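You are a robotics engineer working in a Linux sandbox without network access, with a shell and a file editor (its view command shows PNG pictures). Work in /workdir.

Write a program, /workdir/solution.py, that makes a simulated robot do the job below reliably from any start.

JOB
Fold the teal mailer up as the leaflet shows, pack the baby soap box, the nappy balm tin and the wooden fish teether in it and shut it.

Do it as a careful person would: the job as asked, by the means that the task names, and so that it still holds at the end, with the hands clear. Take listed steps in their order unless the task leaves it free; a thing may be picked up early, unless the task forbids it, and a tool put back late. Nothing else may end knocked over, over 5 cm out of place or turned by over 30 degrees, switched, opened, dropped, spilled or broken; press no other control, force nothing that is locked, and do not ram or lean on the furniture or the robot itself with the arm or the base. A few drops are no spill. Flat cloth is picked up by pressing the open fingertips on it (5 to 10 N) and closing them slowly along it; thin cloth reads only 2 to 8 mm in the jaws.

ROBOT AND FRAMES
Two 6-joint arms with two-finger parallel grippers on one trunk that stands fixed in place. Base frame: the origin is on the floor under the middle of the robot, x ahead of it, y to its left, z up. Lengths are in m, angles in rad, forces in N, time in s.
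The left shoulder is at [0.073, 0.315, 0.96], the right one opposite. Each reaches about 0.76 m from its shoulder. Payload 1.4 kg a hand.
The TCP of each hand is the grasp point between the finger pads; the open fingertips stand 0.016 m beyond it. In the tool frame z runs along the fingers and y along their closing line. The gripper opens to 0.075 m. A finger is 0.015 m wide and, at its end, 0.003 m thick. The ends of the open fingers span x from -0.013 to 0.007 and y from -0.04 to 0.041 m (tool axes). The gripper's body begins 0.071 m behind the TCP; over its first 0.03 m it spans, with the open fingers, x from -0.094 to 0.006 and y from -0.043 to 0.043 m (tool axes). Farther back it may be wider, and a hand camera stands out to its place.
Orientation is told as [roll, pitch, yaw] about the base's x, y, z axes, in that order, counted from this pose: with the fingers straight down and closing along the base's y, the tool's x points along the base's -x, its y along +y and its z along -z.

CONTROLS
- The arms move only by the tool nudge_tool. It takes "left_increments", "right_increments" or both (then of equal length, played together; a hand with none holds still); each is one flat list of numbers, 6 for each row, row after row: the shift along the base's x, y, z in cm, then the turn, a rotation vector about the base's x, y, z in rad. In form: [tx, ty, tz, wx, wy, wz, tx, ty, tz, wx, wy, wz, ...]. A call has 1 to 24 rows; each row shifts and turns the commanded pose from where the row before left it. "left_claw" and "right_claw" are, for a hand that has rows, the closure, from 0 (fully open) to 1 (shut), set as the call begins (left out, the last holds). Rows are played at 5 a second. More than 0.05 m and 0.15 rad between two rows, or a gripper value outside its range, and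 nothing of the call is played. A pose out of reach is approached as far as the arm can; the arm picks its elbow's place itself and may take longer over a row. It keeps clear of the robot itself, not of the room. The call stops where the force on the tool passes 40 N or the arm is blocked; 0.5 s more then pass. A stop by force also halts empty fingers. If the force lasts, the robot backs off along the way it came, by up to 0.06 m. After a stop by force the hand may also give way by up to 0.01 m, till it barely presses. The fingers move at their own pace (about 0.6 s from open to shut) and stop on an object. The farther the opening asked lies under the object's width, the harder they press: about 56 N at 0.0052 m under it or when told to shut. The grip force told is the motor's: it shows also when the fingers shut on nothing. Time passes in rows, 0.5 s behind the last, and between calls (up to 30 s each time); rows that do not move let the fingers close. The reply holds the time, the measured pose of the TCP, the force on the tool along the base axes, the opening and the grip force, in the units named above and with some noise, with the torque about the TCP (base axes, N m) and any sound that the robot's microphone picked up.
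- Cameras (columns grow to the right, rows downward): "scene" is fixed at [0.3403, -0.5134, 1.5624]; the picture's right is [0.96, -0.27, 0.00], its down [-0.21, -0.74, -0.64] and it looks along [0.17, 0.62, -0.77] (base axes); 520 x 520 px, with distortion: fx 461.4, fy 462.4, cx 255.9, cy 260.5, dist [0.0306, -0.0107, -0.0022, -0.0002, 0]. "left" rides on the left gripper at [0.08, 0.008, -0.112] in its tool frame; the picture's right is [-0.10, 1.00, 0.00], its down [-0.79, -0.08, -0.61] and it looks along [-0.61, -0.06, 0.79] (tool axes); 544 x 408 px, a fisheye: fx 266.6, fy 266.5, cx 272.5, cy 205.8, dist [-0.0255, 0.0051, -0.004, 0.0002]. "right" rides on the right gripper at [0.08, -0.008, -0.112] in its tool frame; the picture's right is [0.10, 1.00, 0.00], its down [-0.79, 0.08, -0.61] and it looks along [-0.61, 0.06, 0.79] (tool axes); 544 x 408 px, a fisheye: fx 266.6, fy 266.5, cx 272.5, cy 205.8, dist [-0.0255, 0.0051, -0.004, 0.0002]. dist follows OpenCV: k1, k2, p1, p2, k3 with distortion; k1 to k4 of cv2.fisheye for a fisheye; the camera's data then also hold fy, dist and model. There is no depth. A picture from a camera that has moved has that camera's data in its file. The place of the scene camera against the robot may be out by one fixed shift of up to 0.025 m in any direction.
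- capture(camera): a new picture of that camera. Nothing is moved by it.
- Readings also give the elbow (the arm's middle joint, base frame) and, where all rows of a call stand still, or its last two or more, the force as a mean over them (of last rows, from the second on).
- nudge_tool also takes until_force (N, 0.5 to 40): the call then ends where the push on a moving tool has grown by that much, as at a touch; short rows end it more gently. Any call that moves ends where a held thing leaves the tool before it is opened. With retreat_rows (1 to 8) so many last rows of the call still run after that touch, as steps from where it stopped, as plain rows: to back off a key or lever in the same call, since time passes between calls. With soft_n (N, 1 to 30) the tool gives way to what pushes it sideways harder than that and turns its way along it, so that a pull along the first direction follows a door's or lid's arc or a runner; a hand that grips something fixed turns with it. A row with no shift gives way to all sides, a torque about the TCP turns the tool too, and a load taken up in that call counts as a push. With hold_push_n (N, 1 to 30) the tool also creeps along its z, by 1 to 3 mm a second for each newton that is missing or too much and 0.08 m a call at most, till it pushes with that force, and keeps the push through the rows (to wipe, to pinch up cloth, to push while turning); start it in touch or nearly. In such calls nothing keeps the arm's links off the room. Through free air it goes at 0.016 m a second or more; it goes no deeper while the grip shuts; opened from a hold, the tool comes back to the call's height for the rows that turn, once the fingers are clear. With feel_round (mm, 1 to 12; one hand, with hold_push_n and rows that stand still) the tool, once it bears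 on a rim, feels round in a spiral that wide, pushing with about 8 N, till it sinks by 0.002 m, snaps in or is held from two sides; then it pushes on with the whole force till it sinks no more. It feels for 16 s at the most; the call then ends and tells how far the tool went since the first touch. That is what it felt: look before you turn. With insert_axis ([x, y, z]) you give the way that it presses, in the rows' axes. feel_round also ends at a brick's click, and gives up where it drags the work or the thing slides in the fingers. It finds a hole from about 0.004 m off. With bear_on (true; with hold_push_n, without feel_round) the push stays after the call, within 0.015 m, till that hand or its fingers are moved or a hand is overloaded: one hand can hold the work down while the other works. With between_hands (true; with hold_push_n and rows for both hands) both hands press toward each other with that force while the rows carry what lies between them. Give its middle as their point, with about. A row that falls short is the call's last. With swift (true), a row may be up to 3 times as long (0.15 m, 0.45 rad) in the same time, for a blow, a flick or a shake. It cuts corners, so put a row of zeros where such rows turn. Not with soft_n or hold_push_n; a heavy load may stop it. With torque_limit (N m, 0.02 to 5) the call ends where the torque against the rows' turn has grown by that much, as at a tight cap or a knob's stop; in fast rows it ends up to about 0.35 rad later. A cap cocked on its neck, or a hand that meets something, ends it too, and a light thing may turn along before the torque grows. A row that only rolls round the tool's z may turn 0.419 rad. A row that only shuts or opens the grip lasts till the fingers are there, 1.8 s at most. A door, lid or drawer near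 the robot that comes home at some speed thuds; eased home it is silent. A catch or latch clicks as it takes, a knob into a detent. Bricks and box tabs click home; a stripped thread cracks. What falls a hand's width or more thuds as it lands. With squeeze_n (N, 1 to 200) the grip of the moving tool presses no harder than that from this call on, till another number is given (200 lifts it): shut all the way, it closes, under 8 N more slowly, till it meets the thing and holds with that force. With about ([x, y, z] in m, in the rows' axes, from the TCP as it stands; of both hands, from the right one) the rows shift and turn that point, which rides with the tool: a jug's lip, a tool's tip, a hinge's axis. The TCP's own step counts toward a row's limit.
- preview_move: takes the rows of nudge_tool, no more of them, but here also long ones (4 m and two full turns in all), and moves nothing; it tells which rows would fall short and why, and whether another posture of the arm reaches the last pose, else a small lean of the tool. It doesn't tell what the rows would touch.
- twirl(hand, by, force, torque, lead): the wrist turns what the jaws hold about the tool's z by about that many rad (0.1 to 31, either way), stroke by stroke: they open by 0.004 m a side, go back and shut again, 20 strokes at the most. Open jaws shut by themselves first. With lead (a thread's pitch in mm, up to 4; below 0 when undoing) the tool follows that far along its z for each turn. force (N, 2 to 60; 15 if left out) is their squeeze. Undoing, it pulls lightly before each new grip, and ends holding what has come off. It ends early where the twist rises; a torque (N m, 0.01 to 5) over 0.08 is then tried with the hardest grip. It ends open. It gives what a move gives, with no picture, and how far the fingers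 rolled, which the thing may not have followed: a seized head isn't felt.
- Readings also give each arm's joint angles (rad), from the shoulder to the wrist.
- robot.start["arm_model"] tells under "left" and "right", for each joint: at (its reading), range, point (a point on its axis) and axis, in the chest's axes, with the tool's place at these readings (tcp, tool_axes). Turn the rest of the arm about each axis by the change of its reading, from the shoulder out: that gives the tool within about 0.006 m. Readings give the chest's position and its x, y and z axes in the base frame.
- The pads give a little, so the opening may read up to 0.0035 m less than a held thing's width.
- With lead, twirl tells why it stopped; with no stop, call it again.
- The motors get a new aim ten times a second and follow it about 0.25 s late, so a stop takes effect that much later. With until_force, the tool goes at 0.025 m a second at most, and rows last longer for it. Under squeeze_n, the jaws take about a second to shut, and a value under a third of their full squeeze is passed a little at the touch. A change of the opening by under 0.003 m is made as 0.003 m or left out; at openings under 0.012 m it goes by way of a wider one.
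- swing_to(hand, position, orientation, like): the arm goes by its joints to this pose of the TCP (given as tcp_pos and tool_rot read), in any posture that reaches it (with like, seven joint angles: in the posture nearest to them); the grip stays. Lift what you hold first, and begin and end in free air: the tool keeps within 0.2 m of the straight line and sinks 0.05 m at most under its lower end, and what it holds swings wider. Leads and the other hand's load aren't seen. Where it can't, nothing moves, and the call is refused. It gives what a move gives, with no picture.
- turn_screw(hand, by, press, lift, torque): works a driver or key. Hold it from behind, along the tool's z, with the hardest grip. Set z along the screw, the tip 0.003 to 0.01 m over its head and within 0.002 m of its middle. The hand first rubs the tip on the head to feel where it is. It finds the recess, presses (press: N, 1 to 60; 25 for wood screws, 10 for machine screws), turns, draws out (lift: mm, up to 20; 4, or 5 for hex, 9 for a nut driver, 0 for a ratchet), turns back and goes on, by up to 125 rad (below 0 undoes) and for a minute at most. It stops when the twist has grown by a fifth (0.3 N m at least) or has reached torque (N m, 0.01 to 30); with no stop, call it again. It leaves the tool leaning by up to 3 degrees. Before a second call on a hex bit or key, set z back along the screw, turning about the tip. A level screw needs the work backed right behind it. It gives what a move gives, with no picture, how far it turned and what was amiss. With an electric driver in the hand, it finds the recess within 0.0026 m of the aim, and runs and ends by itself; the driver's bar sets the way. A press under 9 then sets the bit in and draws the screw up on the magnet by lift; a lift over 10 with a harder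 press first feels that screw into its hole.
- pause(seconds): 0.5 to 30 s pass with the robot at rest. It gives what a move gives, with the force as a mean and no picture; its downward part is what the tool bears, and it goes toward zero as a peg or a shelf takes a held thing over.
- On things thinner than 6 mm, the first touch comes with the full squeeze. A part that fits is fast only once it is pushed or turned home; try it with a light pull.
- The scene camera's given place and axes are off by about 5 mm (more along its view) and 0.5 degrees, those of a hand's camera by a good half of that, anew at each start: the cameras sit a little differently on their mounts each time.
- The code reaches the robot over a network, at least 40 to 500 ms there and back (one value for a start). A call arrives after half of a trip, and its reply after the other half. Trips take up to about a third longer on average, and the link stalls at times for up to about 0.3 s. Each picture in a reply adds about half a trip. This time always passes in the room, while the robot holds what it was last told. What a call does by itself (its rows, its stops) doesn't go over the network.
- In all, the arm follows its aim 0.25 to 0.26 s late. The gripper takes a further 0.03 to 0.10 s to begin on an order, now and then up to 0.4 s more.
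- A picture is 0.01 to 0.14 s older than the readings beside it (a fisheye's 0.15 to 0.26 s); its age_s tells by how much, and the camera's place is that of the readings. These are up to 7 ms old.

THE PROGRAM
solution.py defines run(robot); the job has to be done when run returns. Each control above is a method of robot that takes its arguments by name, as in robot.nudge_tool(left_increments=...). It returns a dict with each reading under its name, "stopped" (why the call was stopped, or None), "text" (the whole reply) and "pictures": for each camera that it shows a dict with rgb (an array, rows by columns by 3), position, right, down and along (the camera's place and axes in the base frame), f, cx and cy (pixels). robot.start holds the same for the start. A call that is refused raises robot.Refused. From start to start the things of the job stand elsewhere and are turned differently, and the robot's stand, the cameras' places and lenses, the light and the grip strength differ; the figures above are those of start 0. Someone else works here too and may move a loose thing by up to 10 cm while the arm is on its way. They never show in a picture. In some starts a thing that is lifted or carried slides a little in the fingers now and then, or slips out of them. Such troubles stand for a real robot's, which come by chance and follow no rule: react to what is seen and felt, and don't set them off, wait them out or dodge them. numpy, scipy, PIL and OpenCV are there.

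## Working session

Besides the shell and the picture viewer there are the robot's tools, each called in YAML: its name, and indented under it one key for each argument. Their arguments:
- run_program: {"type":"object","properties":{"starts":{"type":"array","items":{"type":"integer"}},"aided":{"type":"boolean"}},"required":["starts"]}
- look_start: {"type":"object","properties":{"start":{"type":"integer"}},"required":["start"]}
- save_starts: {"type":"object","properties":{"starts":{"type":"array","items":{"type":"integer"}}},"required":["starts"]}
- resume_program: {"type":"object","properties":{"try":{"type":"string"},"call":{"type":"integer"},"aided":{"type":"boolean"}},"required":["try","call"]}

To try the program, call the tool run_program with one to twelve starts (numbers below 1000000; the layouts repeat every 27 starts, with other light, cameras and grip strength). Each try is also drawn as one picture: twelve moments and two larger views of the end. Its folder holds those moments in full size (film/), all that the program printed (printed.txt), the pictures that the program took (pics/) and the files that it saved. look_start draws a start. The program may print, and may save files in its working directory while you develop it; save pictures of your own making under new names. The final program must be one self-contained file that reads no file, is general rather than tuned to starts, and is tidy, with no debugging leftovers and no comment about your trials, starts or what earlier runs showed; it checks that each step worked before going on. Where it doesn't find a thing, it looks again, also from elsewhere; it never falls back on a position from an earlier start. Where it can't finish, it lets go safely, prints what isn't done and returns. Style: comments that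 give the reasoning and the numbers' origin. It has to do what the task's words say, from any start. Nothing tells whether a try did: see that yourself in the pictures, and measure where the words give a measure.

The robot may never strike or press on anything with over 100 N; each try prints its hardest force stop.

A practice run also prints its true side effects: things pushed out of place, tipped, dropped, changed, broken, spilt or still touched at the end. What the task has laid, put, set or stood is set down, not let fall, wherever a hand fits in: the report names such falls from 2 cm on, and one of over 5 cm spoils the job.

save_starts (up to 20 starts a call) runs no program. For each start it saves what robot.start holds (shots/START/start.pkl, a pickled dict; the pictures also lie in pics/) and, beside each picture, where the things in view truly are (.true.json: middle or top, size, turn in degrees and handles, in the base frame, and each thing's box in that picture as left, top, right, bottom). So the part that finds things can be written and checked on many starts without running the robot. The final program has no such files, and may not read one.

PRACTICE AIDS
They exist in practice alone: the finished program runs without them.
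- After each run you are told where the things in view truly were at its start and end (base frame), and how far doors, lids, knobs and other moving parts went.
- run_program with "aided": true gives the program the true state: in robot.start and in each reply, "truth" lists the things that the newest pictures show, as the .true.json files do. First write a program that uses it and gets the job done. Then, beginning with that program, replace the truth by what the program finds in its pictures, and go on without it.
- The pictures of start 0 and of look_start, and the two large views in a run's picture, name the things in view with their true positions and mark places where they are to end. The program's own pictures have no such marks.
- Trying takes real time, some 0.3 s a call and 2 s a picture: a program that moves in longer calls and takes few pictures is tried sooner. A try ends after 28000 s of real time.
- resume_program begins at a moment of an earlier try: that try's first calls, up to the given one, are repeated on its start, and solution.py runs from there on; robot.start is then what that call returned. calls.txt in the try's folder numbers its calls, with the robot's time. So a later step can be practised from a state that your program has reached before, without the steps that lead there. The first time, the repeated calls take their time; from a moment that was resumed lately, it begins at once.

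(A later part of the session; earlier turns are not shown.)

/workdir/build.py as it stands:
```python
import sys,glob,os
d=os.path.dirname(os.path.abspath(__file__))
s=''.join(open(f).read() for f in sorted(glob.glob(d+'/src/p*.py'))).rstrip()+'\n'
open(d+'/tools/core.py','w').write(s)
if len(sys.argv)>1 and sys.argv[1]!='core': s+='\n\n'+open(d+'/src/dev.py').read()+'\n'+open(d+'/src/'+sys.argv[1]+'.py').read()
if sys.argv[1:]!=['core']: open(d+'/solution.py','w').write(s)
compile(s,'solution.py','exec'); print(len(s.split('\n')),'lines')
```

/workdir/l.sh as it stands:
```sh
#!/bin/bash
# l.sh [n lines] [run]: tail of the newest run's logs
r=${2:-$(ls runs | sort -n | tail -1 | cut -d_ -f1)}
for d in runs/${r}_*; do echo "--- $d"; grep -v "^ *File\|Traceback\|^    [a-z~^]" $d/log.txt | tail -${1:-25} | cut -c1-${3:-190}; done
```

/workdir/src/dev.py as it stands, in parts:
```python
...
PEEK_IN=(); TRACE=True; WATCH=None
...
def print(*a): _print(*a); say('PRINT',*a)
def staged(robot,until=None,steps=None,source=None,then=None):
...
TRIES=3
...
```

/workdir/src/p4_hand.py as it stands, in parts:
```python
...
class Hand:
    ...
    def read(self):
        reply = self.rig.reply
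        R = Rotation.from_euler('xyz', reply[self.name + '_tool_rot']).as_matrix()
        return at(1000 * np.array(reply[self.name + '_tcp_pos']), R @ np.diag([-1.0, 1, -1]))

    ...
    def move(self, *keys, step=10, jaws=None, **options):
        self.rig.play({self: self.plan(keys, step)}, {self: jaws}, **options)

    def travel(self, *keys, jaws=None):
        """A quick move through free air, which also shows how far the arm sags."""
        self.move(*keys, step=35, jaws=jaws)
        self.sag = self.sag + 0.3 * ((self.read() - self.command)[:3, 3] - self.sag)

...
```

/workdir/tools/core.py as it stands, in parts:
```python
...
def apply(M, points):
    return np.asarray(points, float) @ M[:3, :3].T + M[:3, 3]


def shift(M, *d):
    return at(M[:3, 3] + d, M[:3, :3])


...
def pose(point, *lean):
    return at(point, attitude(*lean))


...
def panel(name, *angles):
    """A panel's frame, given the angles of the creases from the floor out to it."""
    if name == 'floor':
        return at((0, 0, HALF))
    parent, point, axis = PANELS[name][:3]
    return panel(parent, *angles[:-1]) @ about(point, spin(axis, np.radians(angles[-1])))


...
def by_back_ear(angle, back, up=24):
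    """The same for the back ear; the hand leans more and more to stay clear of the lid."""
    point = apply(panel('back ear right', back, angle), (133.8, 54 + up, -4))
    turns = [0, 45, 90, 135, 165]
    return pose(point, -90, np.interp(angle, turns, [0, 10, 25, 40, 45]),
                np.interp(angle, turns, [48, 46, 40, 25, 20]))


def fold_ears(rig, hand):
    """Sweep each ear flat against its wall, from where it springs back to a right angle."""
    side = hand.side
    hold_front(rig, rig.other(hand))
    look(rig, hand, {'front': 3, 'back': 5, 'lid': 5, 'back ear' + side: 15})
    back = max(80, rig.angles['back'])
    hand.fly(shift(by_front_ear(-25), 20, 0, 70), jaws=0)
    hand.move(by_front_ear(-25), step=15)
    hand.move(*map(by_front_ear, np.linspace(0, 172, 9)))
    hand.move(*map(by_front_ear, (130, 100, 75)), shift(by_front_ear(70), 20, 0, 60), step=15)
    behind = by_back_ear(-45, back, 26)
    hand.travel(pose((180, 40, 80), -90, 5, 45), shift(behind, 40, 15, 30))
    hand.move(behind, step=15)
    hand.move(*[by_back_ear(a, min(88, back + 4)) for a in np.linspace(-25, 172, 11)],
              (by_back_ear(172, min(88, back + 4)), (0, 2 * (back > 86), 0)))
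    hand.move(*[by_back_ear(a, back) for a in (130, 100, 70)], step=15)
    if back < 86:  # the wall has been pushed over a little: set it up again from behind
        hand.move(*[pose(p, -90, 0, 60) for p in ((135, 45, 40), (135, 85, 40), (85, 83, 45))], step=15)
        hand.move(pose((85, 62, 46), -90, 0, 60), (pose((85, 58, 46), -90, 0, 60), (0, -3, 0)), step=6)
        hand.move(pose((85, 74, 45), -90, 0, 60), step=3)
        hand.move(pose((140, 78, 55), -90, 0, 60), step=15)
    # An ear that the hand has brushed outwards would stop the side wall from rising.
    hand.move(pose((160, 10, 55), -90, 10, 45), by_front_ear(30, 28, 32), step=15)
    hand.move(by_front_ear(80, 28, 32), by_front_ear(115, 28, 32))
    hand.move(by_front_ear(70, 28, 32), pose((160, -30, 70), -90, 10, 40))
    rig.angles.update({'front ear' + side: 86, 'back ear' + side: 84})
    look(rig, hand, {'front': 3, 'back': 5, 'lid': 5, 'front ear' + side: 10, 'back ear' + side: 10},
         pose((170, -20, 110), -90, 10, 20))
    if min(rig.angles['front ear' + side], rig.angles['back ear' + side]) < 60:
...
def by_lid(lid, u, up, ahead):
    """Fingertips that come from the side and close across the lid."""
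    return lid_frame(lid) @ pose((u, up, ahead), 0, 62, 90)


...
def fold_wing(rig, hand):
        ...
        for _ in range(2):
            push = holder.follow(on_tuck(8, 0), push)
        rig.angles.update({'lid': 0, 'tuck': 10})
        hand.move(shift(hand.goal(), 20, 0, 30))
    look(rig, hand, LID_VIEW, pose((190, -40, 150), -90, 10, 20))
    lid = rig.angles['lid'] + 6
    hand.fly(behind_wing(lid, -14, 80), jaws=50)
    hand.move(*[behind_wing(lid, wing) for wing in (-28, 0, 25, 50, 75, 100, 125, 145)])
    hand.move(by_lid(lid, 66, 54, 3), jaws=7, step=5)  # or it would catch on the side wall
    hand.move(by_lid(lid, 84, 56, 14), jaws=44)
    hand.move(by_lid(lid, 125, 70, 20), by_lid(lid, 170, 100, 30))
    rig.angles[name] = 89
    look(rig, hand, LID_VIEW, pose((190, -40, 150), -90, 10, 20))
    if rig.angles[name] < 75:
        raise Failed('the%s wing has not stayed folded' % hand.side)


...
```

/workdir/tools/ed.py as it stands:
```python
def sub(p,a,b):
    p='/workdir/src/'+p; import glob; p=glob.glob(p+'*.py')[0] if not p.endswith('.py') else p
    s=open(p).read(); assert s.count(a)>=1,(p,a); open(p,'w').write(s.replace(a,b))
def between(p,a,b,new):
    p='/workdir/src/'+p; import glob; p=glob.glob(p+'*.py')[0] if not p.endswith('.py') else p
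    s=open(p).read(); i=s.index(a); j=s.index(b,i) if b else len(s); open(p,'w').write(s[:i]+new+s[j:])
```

```bash
cd /workdir && f() { sed 's/  */ /g; s/?//g; s/lag //' | cut -c1-${1:-170}; }; sed -n '/==== fold_tuck/,$p' runs/122_start41/log.txt | grep -v "relax\|let_go\|fold_tuck:" | f 150 | head -50; for s in 40 41 42 43 44 46 47; do grep "look fold_wing" runs/122_start$s/log.txt | tail -1 | f | sed 's/.*lid/lid/'; done
```

```text
==== fold_tuck at call 638, t=1123, real 938
#641 look hold_side left 249/306 err (2 1 0.4) moved (-2 0 -0.2) back 90/90 lid -5/-4 tuck 14/12 wr 99/99 wl 88/90 | off: 
#647 touch left [ 99.8 -23.4 65. ] F [ 0. 2. 18.]
#654 look fold_tuck right 274/339 err (0 2 -0.5) moved (-3 8 2.5) back 91/90 lid -2/-5 tuck 67/62 wr 97/99 wl 91/90 | off: 
==== shut_lid at call 656, t=1166, real 987
 #657 lower_lid:1830 r [156 80 187] [-1 -1 1] F [0 2 1] op 0.0 
 #658 lower_lid:1831 r [-30 77 147] [0 2 1] F [ 2 -5 -1] op 0.0 
 #659 lower_lid:1835 r [-30 55 150] [ 0 -3 2] F [-1 5 -1] op 0.0 
 #660 lower_lid:1835 r [-29 31 146] [-1 -3 2] F [ 2 -2 -1] op 0.0 
 #661 lower_lid:1835 r [-31 10 138] [ 1 -4 -1] F [ 2 -1 0] op 0.0 
 #662 lower_lid:1835 r [-32 -8 125] [ 2 -4 -3] F [-1 5 2] op 0.0 
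 #663 lower_lid:1835 r [-31 -26 103] [ 1 -1 -1] F [2 1 0] op 0.0 
 #664 lower_lid:1835 r [-32 -34 83] [ 2 -1 -3] F [0 3 3] op 0.0 
 #665 lower_lid:1838 r [-30 27 147] [0 1 0] F [ 2 -4 -1] op 0.0 
 #666 lower_lid:1839 r [-30 26 183] [0 2 2] F [ 2 -5 -1] op 0.0 
#669 look lower_lid right 327/348 err (0 3 -0.3) moved (0 -0 -0.1) back 92/91 lid 37/39 tuck 63/61 wr 97/99 wl 91/90 | off: 
 #671 tuck_in:1850 r [-28 -17 178] [-2 0 0] F [ 2 -2 -2] op 75.0 
 #672 tuck_in:1851 r [-29 -18 135] [-1 1 -1] F [ 1 -3 1] op 75.0 
 #673 tuck_in:1856 r [-28 -19 113] [-2 6 1] F [-1 0 2] op 70.2 
 #674 tuck_in:1856 r [-27 -16 108] [-3 6 2] F [-1 2 1] op 62.3 
 #675 tuck_in:1856 r [-27 -11 104] [-3 5 3] F [-2 1 1] op 54.5 
 #676 tuck_in:1856 r [-27 -13 103] [-3 7 3] F [-2 0 1] op 44.9 
 ! 677 stopped in row 1 (right hand): the held thing left the tool; the commanded pose is now the measured one
 #678 tuck_in:1857 r [-29 -8 103] [-1 0 0] F [ 1 -4 3] op 36.1 
 ! 679 stopped in row 1 (right hand): the held thing left the tool; the commanded pose is now the measured one
 #680 tuck_in:1858 r [-28 -14 98] [-2 3 4] F [ 2 -5 1] op 28.1 
#682 look tuck_in right 143/169 err (23 -0 -0.9) moved (11 27 11.8) back 90/89 lid 51/61 tuck 130/100 wr -45/99 wl 91/90 | off: 
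 #684 tuck_in:1861 r [-47 -34 69] [17 12 7] F [-3 -5 4] op 28.1 
PRINT shut_lid: the tuck flap has not gone in; trying again
 #695 see_lid:1873 r [ 62 103 168] [-2 -3 -3] F [0 1 1] op 0.0 
#698 look see_lid right 220/289 err (3 -2 -0.1) moved (-15 12 0.7) | off: wr -45/96 
 #700 see_lid:1876 r [ 76 81 179] [1 6 6] F [ 0 -4 -1] op 0.0 
#700 see_lid 77 true 74
 #701 shut_lid:1892 r [-33 -46 110] [ 3 -1 0] F [-2 4 0] op 60.5 
 #702 shut_lid:1894 r [-29 -50 75] [-1 1 -1] F [-1 -1 5] op 60.3 
 #703 shut_lid:1894 r [-29 -51 64] [-1 1 0] F [ 0 -1 3] op 60.3 
 #704 shut_lid:1894 r [-28 -53 59] [-2 3 4] F [ 0 -4 7] op 60.3 
 #705 see_lid:1872 r [-29 -47 163] [-1 -3 2] F [ 0 -1 -3] op 60.5 
 #706 see_lid:1873 r [ 61 96 162] [-1 4 3] F [0 5 1] op 0.0 
#709 look see_lid right 317/393 err (-1 -3 -0.5) moved (-4 -1 -0.4) | off: wr -45/94 
 #711 see_lid:1876 r [ 65 95 180] [-2 7 5] F [0 6 0] op 0.0 
#711 see_lid 89 true 92
 #712 shut_lid:1900 r [ 309 -164 200] [ 1 -1 0] F [0 3 1] op 0.0 
PRINT ok 712
lid -2/-5 tuck 13/12 wr 96/96 wl 95/96 | off: 
lid -5/-4 tuck 15/12 wr 99/99 wl 88/90 | off: 
lid -4/-5 tuck 15/13 wr 98/98 wl 91/92 | off: 
lid -6/-9 tuck 19/18 wr 89/92 wl 90/91 | off: 
lid -6/-8 tuck 17/15 wr 96/97 wl 89/89 | off: 
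lid -6/-9 tuck 17/16 wr 92/92 wl 96/97 | off: 
lid -9/-10 tuck 19/18 wr 89/90 wl 89/90 | off: 
```

```bash
cd /workdir && f() { sed 's/  */ /g; s/?//g; s/lag //' | cut -c1-${1:-170}; }; for s in 45 44; do sed -n '/==== fold_ears_left/,/==== roll_side_left/p' runs/122_start$s/log.txt | f 150; done; for d in runs/118_* runs/121_* runs/122_*; do echo -n "$d "; grep "look raise_back\|look raise_front left\|look fold_ears" $d/log.txt | grep -o "back [0-9]*/[0-9]*" | tr '\n' ' ' | sed 's/back //g'; python3 - $d <<'E'
import re,sys
t=open(sys.argv[1]+'/log.txt').read()
out=[]
for side,k in(('left','tl'),('right','tr')):
    m=re.search(r'==== roll_side_%s.*?(?=\n====|\Z)'%side,t,re.S)
    if m:
        v=[int(x) for x in re.findall(k+r'=(\d+)',m[0].split('touch')[0] if 0 else m[0])[:22]]
        out.append(max(v) if v else None)
print(out)
E
done
```

```text
==== fold_ears_left at call 341, t=466, real 336
#344 look fold_ears left 206/213 err (-1 3 0.3) moved (-2 1 0.2) front 85/88 back 77/74 lid -29/-26 bel -21/-30 | off: 
 #346 fold_ears:1489 l [152 -72 93] [-1 -1 0] F [-1 2 -1] op 0.0 
 #347 fold_ears:1490 l [132 -74 25] [-1 1 -1] F [2 0 3] op 0.0 
 #348 fold_ears:1491 l [ 66 -41 23] [-1 -4 0] F [1 2 0] op 0.0 
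 #349 fold_ears:1492 l [136 -22 82] [0 0 1] F [-1 3 -2] op 0.0 
 #350 fold_ears:1494 l [161 99 53] [ 0 1 -1] F [ 0 -6 2] op 0.0 
 #351 fold_ears:1495 l [121 85 20] [0 0 2] F [ 0 4 -2] op 0.0 
 #352 fold_ears:1496 l [67 44 23] [0 4 3] F [ 1 -3 2] op 0.0 
 #353 fold_ears:1498 l [115 30 30] [ 0 -1 0] F [ 1 -3 2] op 0.0 
 #354 fold_ears:1500 l [87 83 42] [-2 0 3] F [ 1 3 -1] op 0.0 
 #355 fold_ears:1501 l [87 56 43] [-2 2 3] F [ 2 6 -2] op 0.0 
 #356 fold_ears:1502 l [86 73 42] [-1 1 3] F [ 0 -5 0] op 0.0 
 #357 fold_ears:1503 l [140 79 55] [ 0 -1 0] F [-1 -4 1] op 0.0 
 #358 fold_ears:1505 l [126 -44 32] [0 1 1] F [ 0 3 -2] op 0.0 
 #359 fold_ears:1506 l [ 93 -26 32] [-1 -1 1] F [ 1 -2 2] op 0.0 
 #360 fold_ears:1507 l [158 -30 68] [2 0 2] F [ 0 0 -2] op 0.0 
#363 look fold_ears left 286/305 err (0 2 0.0) moved (4 -2 -1.1) front 86/88 back 80/78 lid -28/-26 fel 78/81 bel 85/86 | off: 
==== roll_side_left at call 365, t=511, real 392
==== fold_ears_left at call 238, t=362, real 259
#241 look fold_ears left 199/208 err (-1 3 0.2) moved (-2 2 0.3) front 87/88 back 78/74 lid -29/-27 bel -22/-30 | off: wr 7/13 
 #243 fold_ears:1489 l [152 -74 92] [-1 1 2] F [ 0 2 -1] op 0.0 
 #244 fold_ears:1490 l [132 -73 24] [-1 0 -1] F [1 0 3] op 0.0 
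 #245 fold_ears:1491 l [ 68 -40 23] [-3 -5 0] F [ 1 -2 2] op 0.0 
 #246 fold_ears:1492 l [137 -22 82] [-1 0 1] F [ 0 0 -3] op 0.0 
 #247 fold_ears:1494 l [163 100 51] [-2 0 1] F [-1 -7 0] op 0.0 
 #248 fold_ears:1495 l [121 84 21] [0 1 1] F [ 0 -3 0] op 0.0 
 #249 fold_ears:1496 l [68 44 25] [-1 4 1] F [ 1 -3 2] op 0.0 
 #250 fold_ears:1498 l [116 29 30] [-1 -1 0] F [ 0 -3 2] op 0.0 
 #251 fold_ears:1500 l [89 85 41] [-4 -2 4] F [ 4 4 -2] op 0.0 
 #252 fold_ears:1501 l [87 58 43] [-2 0 3] F [ 3 6 -1] op 0.0 
 #253 fold_ears:1502 l [86 72 43] [-1 2 2] F [ 1 -5 0] op 0.0 
 #254 fold_ears:1503 l [140 75 55] [0 3 0] F [-1 -5 1] op 0.0 
 #255 fold_ears:1505 l [124 -46 32] [2 2 2] F [ 0 2 -1] op 0.0 
 #256 fold_ears:1506 l [ 93 -27 33] [-1 0 0] F [ 1 -2 0] op 0.0 
 #257 fold_ears:1507 l [158 -32 71] [ 2 2 -1] F [ 0 0 -1] op 0.0 
#260 look fold_ears left 282/313 err (1 1 0.1) moved (3 -2 -0.8) front 87/89 back 80/78 lid -29/-27 fel 79/80 bel 83/84 | off: wr 7/13 
==== roll_side_left at call 262, t=408, real 313
runs/118_start27 84/86 76/75 76/75 82/80 89/88 89/88 [91, 100]
runs/118_start28 82/83 76/74 76/74 82/81 90/88 89/88 [89, 100]
runs/118_start29 82/84 76/74 76/74 80/80 88/88 88/88 [90, 100]
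runs/118_start30 83/85 77/75 77/75 82/80 90/88 89/88 [94, 100]
runs/118_start31 104/79 []
runs/118_start32 85/87 77/75 76/75 85/84 89/88 89/88 [100, 100]
runs/121_start31 83/85 76/74 76/74 79/80 88/88 88/88 [91, 100]
runs/121_start33 85/87 85/74 72/74 80/80 89/88 88/88 [94, 100]
runs/121_start34 82/84 77/74 77/74 81/80 88/88 89/88 [90, 100]
runs/121_start35 85/87 77/75 78/75 83/82 90/88 90/89 [98, 100]
runs/121_start36 85/86 80/78 79/78 82/80 88/88 89/88 [95, 100]
runs/121_start37 83/85 77/73 77/73 81/80 89/88 89/89 [93, 100]
runs/121_start38 85/86 77/75 77/75 83/81 90/88 90/88 [97, 100]
runs/121_start39 83/84 76/73 76/73 80/79 89/88 89/88 [83, 100]
runs/122_start40 83/86 76/74 76/74 79/78 89/88 89/88 [81, 100]
runs/122_start41 86/88 80/79 79/79 83/82 88/88 89/88 [98, 100]
runs/122_start42 86/87 77/75 77/75 82/81 88/88 88/88 [98, 100]
runs/122_start43 86/88 77/75 77/75 82/80 90/88 90/88 [96, 100]
runs/122_start44 83/86 78/74 78/74 80/78 90/88 90/88 [78, 100]
runs/122_start45 83/84 78/74 77/74 80/78 [75]
runs/122_start46 85/86 83/74 82/74 45/80 90/88 89/88 [92, 100]
runs/122_start47 86/87 81/79 81/79 83/80 91/88 90/88 [96, 100]
```

```bash
cd /workdir && grep -l "push 105" runs/*/log.txt | while read f; do echo $f; grep "^start\|^behind\|^push\|^rest\|^held\|^20 s" $f | cut -c1-140; done; sed -n '/==== raise_back/,/==== fold_ears_left/p' runs/122_start45/log.txt | sed 's/  */ /g; s/?//g; s/lag //' | cut -c1-150
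```

```text
runs/094_start13/log.txt
start [157. -53. 181.] [ 2. -2. -1.] bel=-31? back=74 lid=-27 front=88 (0 0 0.0)
behind [ 89. 101.  38.] [ 2.  5. -2.] bel=-21 back=75 lid=-27 front=88 (1 0 -0.3)
push 93 [88. 59. 45.] [ 1.  5. -3.] bel=-1 back=95 lid=-27 front=88 (1 0 -0.2)
rest [87. 77. 41.] [-0. -4.  0.] bel=-14 back=81 lid=-26 front=88 (1 0 -0.2)
push 105 [88. 50. 44.] [ 1.  4. -2.] bel=-6 back=106 lid=-26 front=88 (1 0 -0.2)
rest [87. 78. 42.] [-0. -4.  1.] bel=-16 back=89 lid=-24 front=88 (1 0 -0.3)
push 120 [88. 41. 42.] [ 1.  5. -2.] bel=-11 back=119 lid=-25 front=88 (1 -0 0.0)
rest [86. 79. 42.] [-1. -4.  1.] bel=-15 back=92 lid=-25 front=88 (1 -0 -0.2)
held 15 s [87. 38. 42.] [ 1.  3. -1.] bel=-12 back=120 lid=-24 front=88 (1 -1 0.0)
rest [85. 78. 42.] [-1. -4.  2.] bel=-15 back=92 lid=-24 front=88 (1 -1 0.0)
20 s later [85. 79. 41.] [-0. -2.  1.] bel=-15 back=91 lid=-24 front=88 (1 -1 0.0)
==== raise_back at call 273, t=369, real 245
#283 touch left [ 19.1 -29.7 4.7] F [ 2. -4. 24.]
#286 look raise_back right 165/171 err (1 -0 -0.1) moved (0 -1 0.1) wr 48/47 | off: 
 #288 raise_back:1359 r [137 169 50] [-1 2 0] F [ 0 -5 2] op 20.0 
 #289 raise_back:1360 r [106 171 18] [ 0 1 -1] F [ 1 -3 0] op 20.0 
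 #290 raise_back:1361 r [106 171 19] [ 0 0 -2] F [0 1 1] op 2.0 
 #291 raise_back:1365 r [109 165 43] [-2 -2 5] F [-1 3 -3] op 2.0 
 #292 raise_back:1365 r [110 154 70] [-2 -7 5] F [-4 5 -8] op 2.0 
 #293 raise_back:1365 r [111 136 90] [ -3 -10 2] F [-2 6 -7] op 2.0 
 #294 raise_back:1365 r [113 110 101] [ -4 -14 2] F [ 2 6 -5] op 2.3 
 #295 raise_back:1365 r [116 82 110] [ -5 -15 -4] F [6 7 0] op 2.3 
 #296 raise_back:1365 r [116 45 110] [-2 -8 -9] F [9 5 2] op 2.3 
 #297 raise_back:1365 r [117 13 95] [-1 0 -6] F [9 7 2] op 2.3 
 #298 raise_back:1365 r [116 1 89] [ 2 -1 -12] F [ 7 8 12] op 2.3 
 #299 raise_back:1365 r [116 -6 82] [ 4 -1 -18] F [10 7 21] op 2.3 
 #300 raise_back:1365 r [116 -11 72] [ 6 1 -16] F [ 7 8 23] op 2.3 
 #301 raise_back:1365 r [117 -14 68] [ 7 3 -12] F [ 4 6 22] op 2.3 
 #302 raise_back:1370 r [108 75 116] [-2 -2 -3] F [ 4 -1 4] op 2.3 
 #303 raise_back:1373 r [107 73 115] [-1 -1 -2] F [1 1 1] op 25.2 
 #304 raise_back:1373 r [139 49 133] [ 0 -2 1] F [ 0 4 -1] op 25.2 
#307 look raise_back right 193/199 err (-1 1 0.2) moved (-3 1 0.0) back 83/84 lid -20/-22 wr 17/15 ber -44/-40 bel -40/-40 | off: 
==== raise_front at call 309, t=413, real 283
#312 look raise_front right 196/205 err (-2 0 0.1) moved (-1 -0 0.1) front 0/1 back 82/84 lid -20/-22 | off: 
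 #314 lift_front:1394 r [191 -31 189] [-1 1 1] F [-1 3 1] op 64.1 
 #315 lift_front:1396 l [ 18 -28 15] [-2 -1 1] F [ 0 1 -2] op 0.0 
 #316 lift_front:1397 l [ 2 59 147] [-2 -1 1] F [ 1 -2 -1] op 0.0 
 #318 lift_front:1400 l [ 2 196 66] [-2 1 0] F [ 4 -6 0] op 0.0 
#320 tipped 245/282 tilt 38/38 [440. 0. 789.] [441. -2.] lid=-27 bel=-31 back=74 wr=15 ber=-30
 #321 lift_front:1410 r [ 43 -88 138] [0 1 1] F [0 2 0] op 64.1 
 #322 lift_front:1411 r [ 45 -41 102] [-2 1 2] F [ 2 -2 2] op 64.1 
 #323 lift_front:1412 r [ 44 -41 103] [0 1 1] F [1 0 0] op 2.6 
 #324 lift_front:1413 l [ 22 182 107] [-1 0 2] F [-2 0 1] op 0.0 
 #325 lift_front:1414 l [199 32 201] [ 1 -2 -1] F [-2 2 0] op 0.0 
 #326 lift_front:1416 r [ 42 -50 52] [ 3 -4 -3] F [ 1 -2 2] op 2.6 
#334 touch right [ 41. -49.3 34.3] F [ 1. -2. 4.]
 #335 raise_front:1429 r [ 46 -34 29] [-1 -5 1] F [ 1 -6 7] op 2.6 
 #336 raise_front:1430 r [ 43 -47 34] [ 2 -7 0] F [-3 3 5] op 2.6 
#339 look raise_front left 197/203 err (1 2 0.1) moved (0 9 0.6) front 85/88 back 78/74 lid -29/-26 wr 13/15 ber -21/-18 bel -23/-30 | off: 
==== fold_ears_left at call 341, t=466, real 336
```

```bash
cd /workdir && python3 - <<'E'
import sys; sys.path.insert(0,'tools')
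from ed import *
sub('p8',"by_lid(lid, 66, 54, 3), jaws=7, step=5)","by_lid(lid, 66, 54, 4), jaws=10, step=5)")
sub('p6','''def fold_ears(rig, hand):''','''def behind_back(angle):
    """Shut fingertips behind the back wall, coming in from the side under the lid."""
    return pose(apply(panel('back', angle), (85, 100, -4)), -90, 0, 60)


def fold_ears(rig, hand):''')
sub('p6','''    hand.travel(pose((180, 40, 80), -90, 5, 45), shift(behind, 40, 15, 30))
    hand.move(behind, step=15)
''','''    hand.travel(pose((180, 40, 80), -90, 5, 45), shift(behind, 40, 15, 30))
    if rig.angles['back'] < 86:
        hand.move(pose((150, 110, 45), -90, 0, 60), pose((85, 100, 40), -90, 0, 60), step=15)
        hand.move(*map(behind_back, (70, 90, PRE)), step=6)
        hand.move(*map(behind_back, (90, 65)), step=8)
        hand.move(pose((85, 95, 42), -90, 0, 60), pose((150, 105, 45), -90, 0, 55), step=15)
        back = 88
        behind = by_back_ear(-45, back, 26)
    hand.move(behind, step=15)
''')
E
cat > src/x_e.py <<'E'
ORACLE=False; PEEK_IN=("fold_ears","roll"); TRIES=1; PRE=115; WATCH=[n+s for n in ('outer','top','inner','back ear') for s in(' left',)]+['back']
def run(robot): staged(robot,until='fold_ears_right')
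E
python3 build.py x_e
```

```text
2137 lines
```

resume_program:
  try: "122_start45"
  call: 341
  aided: true

```text
start 45: the program ran to its end; ended at 590 s after 117 calls; force stops 0; side effects: gift mailer front is still touched; picture: runs/123_start45/film.png
truly, at the start (base frame, m): teal mailer middle [0.563, 0.039, 0.741], turned 81.0 degrees; baby soap box middle [0.508, 0.395, 0.749], turned -120.0 degrees; teal mailer inside top [0.559, 0.039, 0.743], turned 81.0 degrees; nappy balm tin middle [0.363, 0.484, 0.749], turned -72.0 degrees; wooden fish teether middle [0.442, -0.382, 0.749], turned 17.0 degrees; teal mailer left lid wing middle [0.383, -0.049, 0.741], turned to 0.0 degrees (shut 90.0, open 0.0); teal mailer tuck flap middle [0.323, 0.075, 0.741], turned to -0.0 degrees (shut 90.0, open 0.0); teal mailer lid middle [0.4, 0.063, 0.741], turned to -0.0 degrees (shut 90.0, open 0.0); teal mailer left back ear middle [0.464, -0.071, 0.741], turned to 0.0 degrees (shut 90.0, open 0.0); teal mailer back wall middle [0.48, 0.051, 0.741], turned to -0.0 degrees (shut 90.0, open 0.0); teal mailer right lid wing middle [0.416, 0.175, 0.741], turned to 0.0 degrees (shut 90.0, open 0.0); teal mailer left outer wall middle [0.543, -0.092, 0.741], turned to -0.0 degrees (shut 90.0, open 0.0); teal mailer left wall top middle [0.538, -0.124, 0.741], turned to 0.0 degrees (shut 90.0, open 0.0); teal mailer left inner wall middle [0.534, -0.156, 0.741], turned to 0.0 degrees (shut 90.0, open 0.0); teal mailer right back ear middle [0.5, 0.173, 0.741], turned to 0.0 degrees (shut 90.0, open 0.0); teal mailer left front ear middle [0.625, -0.096, 0.741], turned to -0.0 degrees (shut 90.0, open 0.0)
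truly, at the end (base frame, m): teal mailer middle [0.415, -0.008, 0.741], turned -90.0 degrees; baby soap box middle [0.508, 0.395, 0.749], turned -120.0 degrees; teal mailer inside top [0.419, -0.008, 0.743], turned -90.0 degrees; nappy balm tin middle [0.363, 0.484, 0.749], turned -72.0 degrees; wooden fish teether middle [0.442, -0.382, 0.749], turned 17.0 degrees; teal mailer front wall middle [0.361, -0.008, 0.77], turned to 90.4 degrees (shut 90.0, open 0.0); teal mailer right front ear middle [0.361, -0.131, 0.769], turned to 0.2 degrees (shut 90.0, open 0.0); teal mailer right outer wall middle [0.415, -0.14, 0.742], turned to 0.8 degrees (shut 90.0, open 0.0); teal mailer back wall middle [0.472, -0.008, 0.771], turned to 84.2 degrees (shut 90.0, open 0.0); teal mailer right wall top middle [0.415, -0.173, 0.742], turned to 0.0 degrees (shut 90.0, open 0.0); teal mailer right back ear middle [0.479, -0.13, 0.768], turned to -18.8 degrees (shut 90.0, open 0.0); teal mailer left inner wall middle [0.415, 0.105, 0.804], turned to 70.5 degrees (shut 90.0, open 0.0); teal mailer left wall top middle [0.415, 0.132, 0.79], turned to 37.9 degrees (shut 90.0, open 0.0); teal mailer left front ear middle [0.385, 0.093, 0.769], turned to 86.8 degrees (shut 90.0, open 0.0); teal mailer lid middle [0.502, -0.008, 0.844], turned to -24.7 degrees (shut 90.0, open 0.0); teal mailer right lid wing middle [0.497, -0.12, 0.848], turned to 14.6 degrees (shut 90.0, open 0.0)
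truly, parts that move: teal mailer left lid wing turns from 90 (shut) to 0 (open) degrees: 0 at the start, 0 to 1.5 on the way, 1 at the end; teal mailer tuck flap turns from 90 (shut) to 0 (open) degrees: -0 at the start, -0 to 0.1 on the way, 0.1 at the end; teal mailer lid turns from 90 (shut) to 0 (open) degrees: -0 at the start, -55.5 to 5.1 on the way, -24.7 at the end; teal mailer left back ear turns from 90 (shut) to 0 (open) degrees: 0 at the start, -39.6 to 171 on the way, 87.6 at the end; teal mailer back wall turns from 90 (shut) to 0 (open) degrees: -0 at the start, -0 to 161.7 on the way, 84.2 at the end; teal mailer right lid wing turns from 90 (shut) to 0 (open) degrees: 0 at the start, -13.5 to 97.1 on the way, 14.6 at the end; teal mailer left outer wall turns from 90 (shut) to 0 (open) degrees: -0 at the start, -0 to 90.7 on the way, 51.7 at the end; teal mailer left wall top turns from 90 (shut) to 0 (open) degrees: 0 at the start, 0 to 70.5 on the way, 37.9 at the end
FAILED in roll_side_left 455 Failed('the left side wall has not locked')
```

```bash
cd /workdir && ./l.sh 70 | sed 's/  */ /g; s/?//g; s/lag //' | grep -v raise_side: | cut -c1-150
```

```text
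--- runs/123_start45
resume 0.0014282856857085681
==== fold_ears_left at call 341, t=466, real 0
#344 look fold_ears left 205/213 err (-1 3 0.3) moved (-1 1 0.2) front 85/88 back 77/74 lid -29/-26 bel -20/-30 | off: 
 #347 fold_ears:1494 l [152 -73 94] [-1 0 0] F [-1 3 -1] op 0.0 bel=-30 back=74 box(1 -3 -0.4)
 #349 fold_ears:1495 l [132 -74 24] [-1 1 -1] F [0 0 2] op 0.0 bel=-19 back=74 box(1 -3 -0.4)
 #351 fold_ears:1496 l [ 67 -40 23] [-2 -5 1] F [ 1 -1 1] op 0.0 bel=-19 back=74 box(1 -3 -0.3)
 #353 fold_ears:1497 l [136 -21 81] [0 0 2] F [ 0 0 -1] op 0.0 bel=-19 back=74 box(1 -3 -0.5)
 #355 fold_ears:1499 l [161 100 53] [ 0 0 -1] F [-1 -5 1] op 0.0 bel=-19 back=74 box(2 -3 -0.5)
 #357 fold_ears:1501 l [ 87 101 38] [-2 -1 2] F [ 1 6 -2] op 0.0 bel=-19 back=75 box(2 -3 -0.8)
 #359 fold_ears:1502 l [87 42 43] [-2 -4 2] F [ 0 5 -2] op 0.0 bel=-7 back=112 box(2 -4 -0.6)
 #361 fold_ears:1503 l [85 76 42] [ 0 1 -1] F [-1 -5 2] op 0.0 bel=-16 back=91 box(2 -4 -0.6)
 #363 fold_ears:1504 l [149 106 47] [ 1 -1 -2] F [0 1 0] op 0.0 bel=-16 back=84 box(2 -4 -0.6)
 #365 fold_ears:1507 l [123 82 26] [-2 0 1] F [-1 5 -2] op 0.0 bel=-16 back=84 box(2 -4 -0.6)
 #367 fold_ears:1508 l [68 48 27] [-1 -2 -2] F [ 2 -3 2] op 0.0 bel=171 back=72 box(2 -4 -0.6)
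 #369 fold_ears:1510 l [115 26 26] [ 0 -1 0] F [ 0 -3 1] op 0.0 bel=88 back=72 box(2 -4 -0.6)
 #371 fold_ears:1517 l [127 -45 32] [-1 2 1] F [ 0 2 -1] op 0.0 bel=88 back=72 box(2 -4 -0.6)
 #373 fold_ears:1518 l [ 94 -27 33] [-2 0 0] F [ 0 -3 2] op 0.0 bel=88 back=72 box(2 -4 -0.6)
 #375 fold_ears:1519 l [159 -30 69] [1 0 1] F [-1 0 -2] op 0.0 bel=88 back=72 box(2 -4 -0.6)
#378 look fold_ears left 282/298 err (0 1 0.2) moved (3 -2 -0.6) front 86/88 back 75/72 lid -27/-24 fel 79/82 bel 86/88 | off: 
==== roll_side_left at call 380, t=513, real 55
#398 look raise_side left 276/300 err (1 0 -0.5) moved (1 -3 -0.2) front 88/90 back 76/76 lid -25/-24 ol 87/87 | off: 
 #409 roll_side:1603 l [87 -9 51] [ 1 -1 -1] F [-2 2 0] op 47.8 bel=89 back=77 ol=86 tl=69 il=37 box(-1 -0 0.5)
 ! 410 stopped in row 5 (left hand): the held thing left the tool; the commanded pose is now the measured one
 #412 roll_side:1603 l [ 93 -10 55] [1 0 1] F [2 0 0] op 31.3 bel=90 back=77 ol=88 tl=64 il=39 box(-1 -0 0.3)
 #414 roll_side:1603 l [ 97 -10 57] [-1 0 2] F [1 1 1] op 21.2 bel=97 back=77 ol=90 tl=65 il=38 box(-2 -0 0.2)
 #416 roll_side:1604 l [97 -8 48] [-1 -2 2] F [ 5 0 21] op 22.0 bel=95 back=78 ol=91 tl=63 il=78 box(-2 -0 0.2)
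 #418 roll_side:1605 l [ 94 -16 47] [0 6 3] F [ 2 -2 -2] op 31.3 bel=88 back=78 ol=87 tl=60 il=64 box(-2 -0 0.2)
 #420 roll_side:1606 l [ 91 -12 15] [ 0 2 -1] F [ 2 -1 4] op 31.3 bel=93 back=78 ol=90 tl=58 il=98 box(-2 -0 0.2)
 ! 421 stopped in row 2 (left hand): the held thing left the tool; the commanded pose is now the measured one
 #423 roll_side:1608 l [ 94 -11 16] [-1 1 1] F [1 4 0] op 23.2 bel=90 back=79 ol=90 tl=54 il=109 box(-2 -0 -0.0)
 ! 424 stopped in row 2 (left hand): the held thing left the tool; the commanded pose is now the measured one
 #426 roll_side:1609 l [ 98 -11 18] [-1 1 2] F [ 0 2 -3] op 13.9 bel=90 back=80 ol=90 tl=52 il=121 box(-2 -0 -0.0)
 #428 roll_side:1612 l [100 -10 18] [-2 0 2] F [0 4 0] op 10.7 bel=90 back=80 ol=90 tl=55 il=122 box(-2 -0 -0.0)
 #430 roll_side:1616 l [102 -13 14] [-2 2 5] F [ 2 -2 14] op 8.7 bel=90 back=80 ol=90 tl=60 il=119 box(-2 -0 -0.0)
 #432 roll_side:1616 l [101 -11 11] [ 1 -1 2] F [ 1 0 19] op 8.7 bel=90 back=81 ol=90 tl=61 il=118 box(-2 -0 0.1)
 #434 roll_side:1616 l [102 -12 8] [0 1 3] F [ 1 1 16] op 9.0 bel=90 back=81 ol=90 tl=62 il=118 box(-2 -0 0.1)
 #436 relax:857 l [103 -14 7] [-1 2 2] F [ 5 -1 0] op 8.7 bel=90 back=81 ol=90 tl=62 il=117 box(-2 -0 0.1)
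 #438 roll_side:1619 l [ 97 -14 8] [4 1 1] F [ 1 0 -2] op 25.8 bel=89 back=81 ol=89 tl=58 il=108 box(-2 -0 0.1)
 #440 roll_side:1620 l [ 99 -15 79] [4 1 1] F [ 2 0 -2] op 25.8 bel=88 back=80 ol=52 tl=38 il=70 box(-3 -0 -0.0)
 #442 roll_side:1622 l [99 -8 77] [ 3 3 -2] F [ 3 -5 1] op 0.0 bel=88 back=80 ol=52 tl=38 il=70 box(-3 -0 -0.0)
#449 touch left [95.3 -4.9 65.5] F [-0. -3. 13.]
 #451 roll_side:1626 l [90 -7 94] [6 2 1] F [ 0 0 -2] op 0.0 bel=88 back=84 ol=52 tl=38 il=70 box(-3 -0 -0.0)
#454 look roll_side left 152/160 err (2 2 -0.0) moved (-1 2 -0.1) back 82/84 lid -23/-25 ol 48/52 tl 48/38 il 55/70 | off: 
<run_path>.Failed: the left side wall has not locked

PRINT FAILED in roll_side_left 455 Failed('the left side wall has not locked')
```

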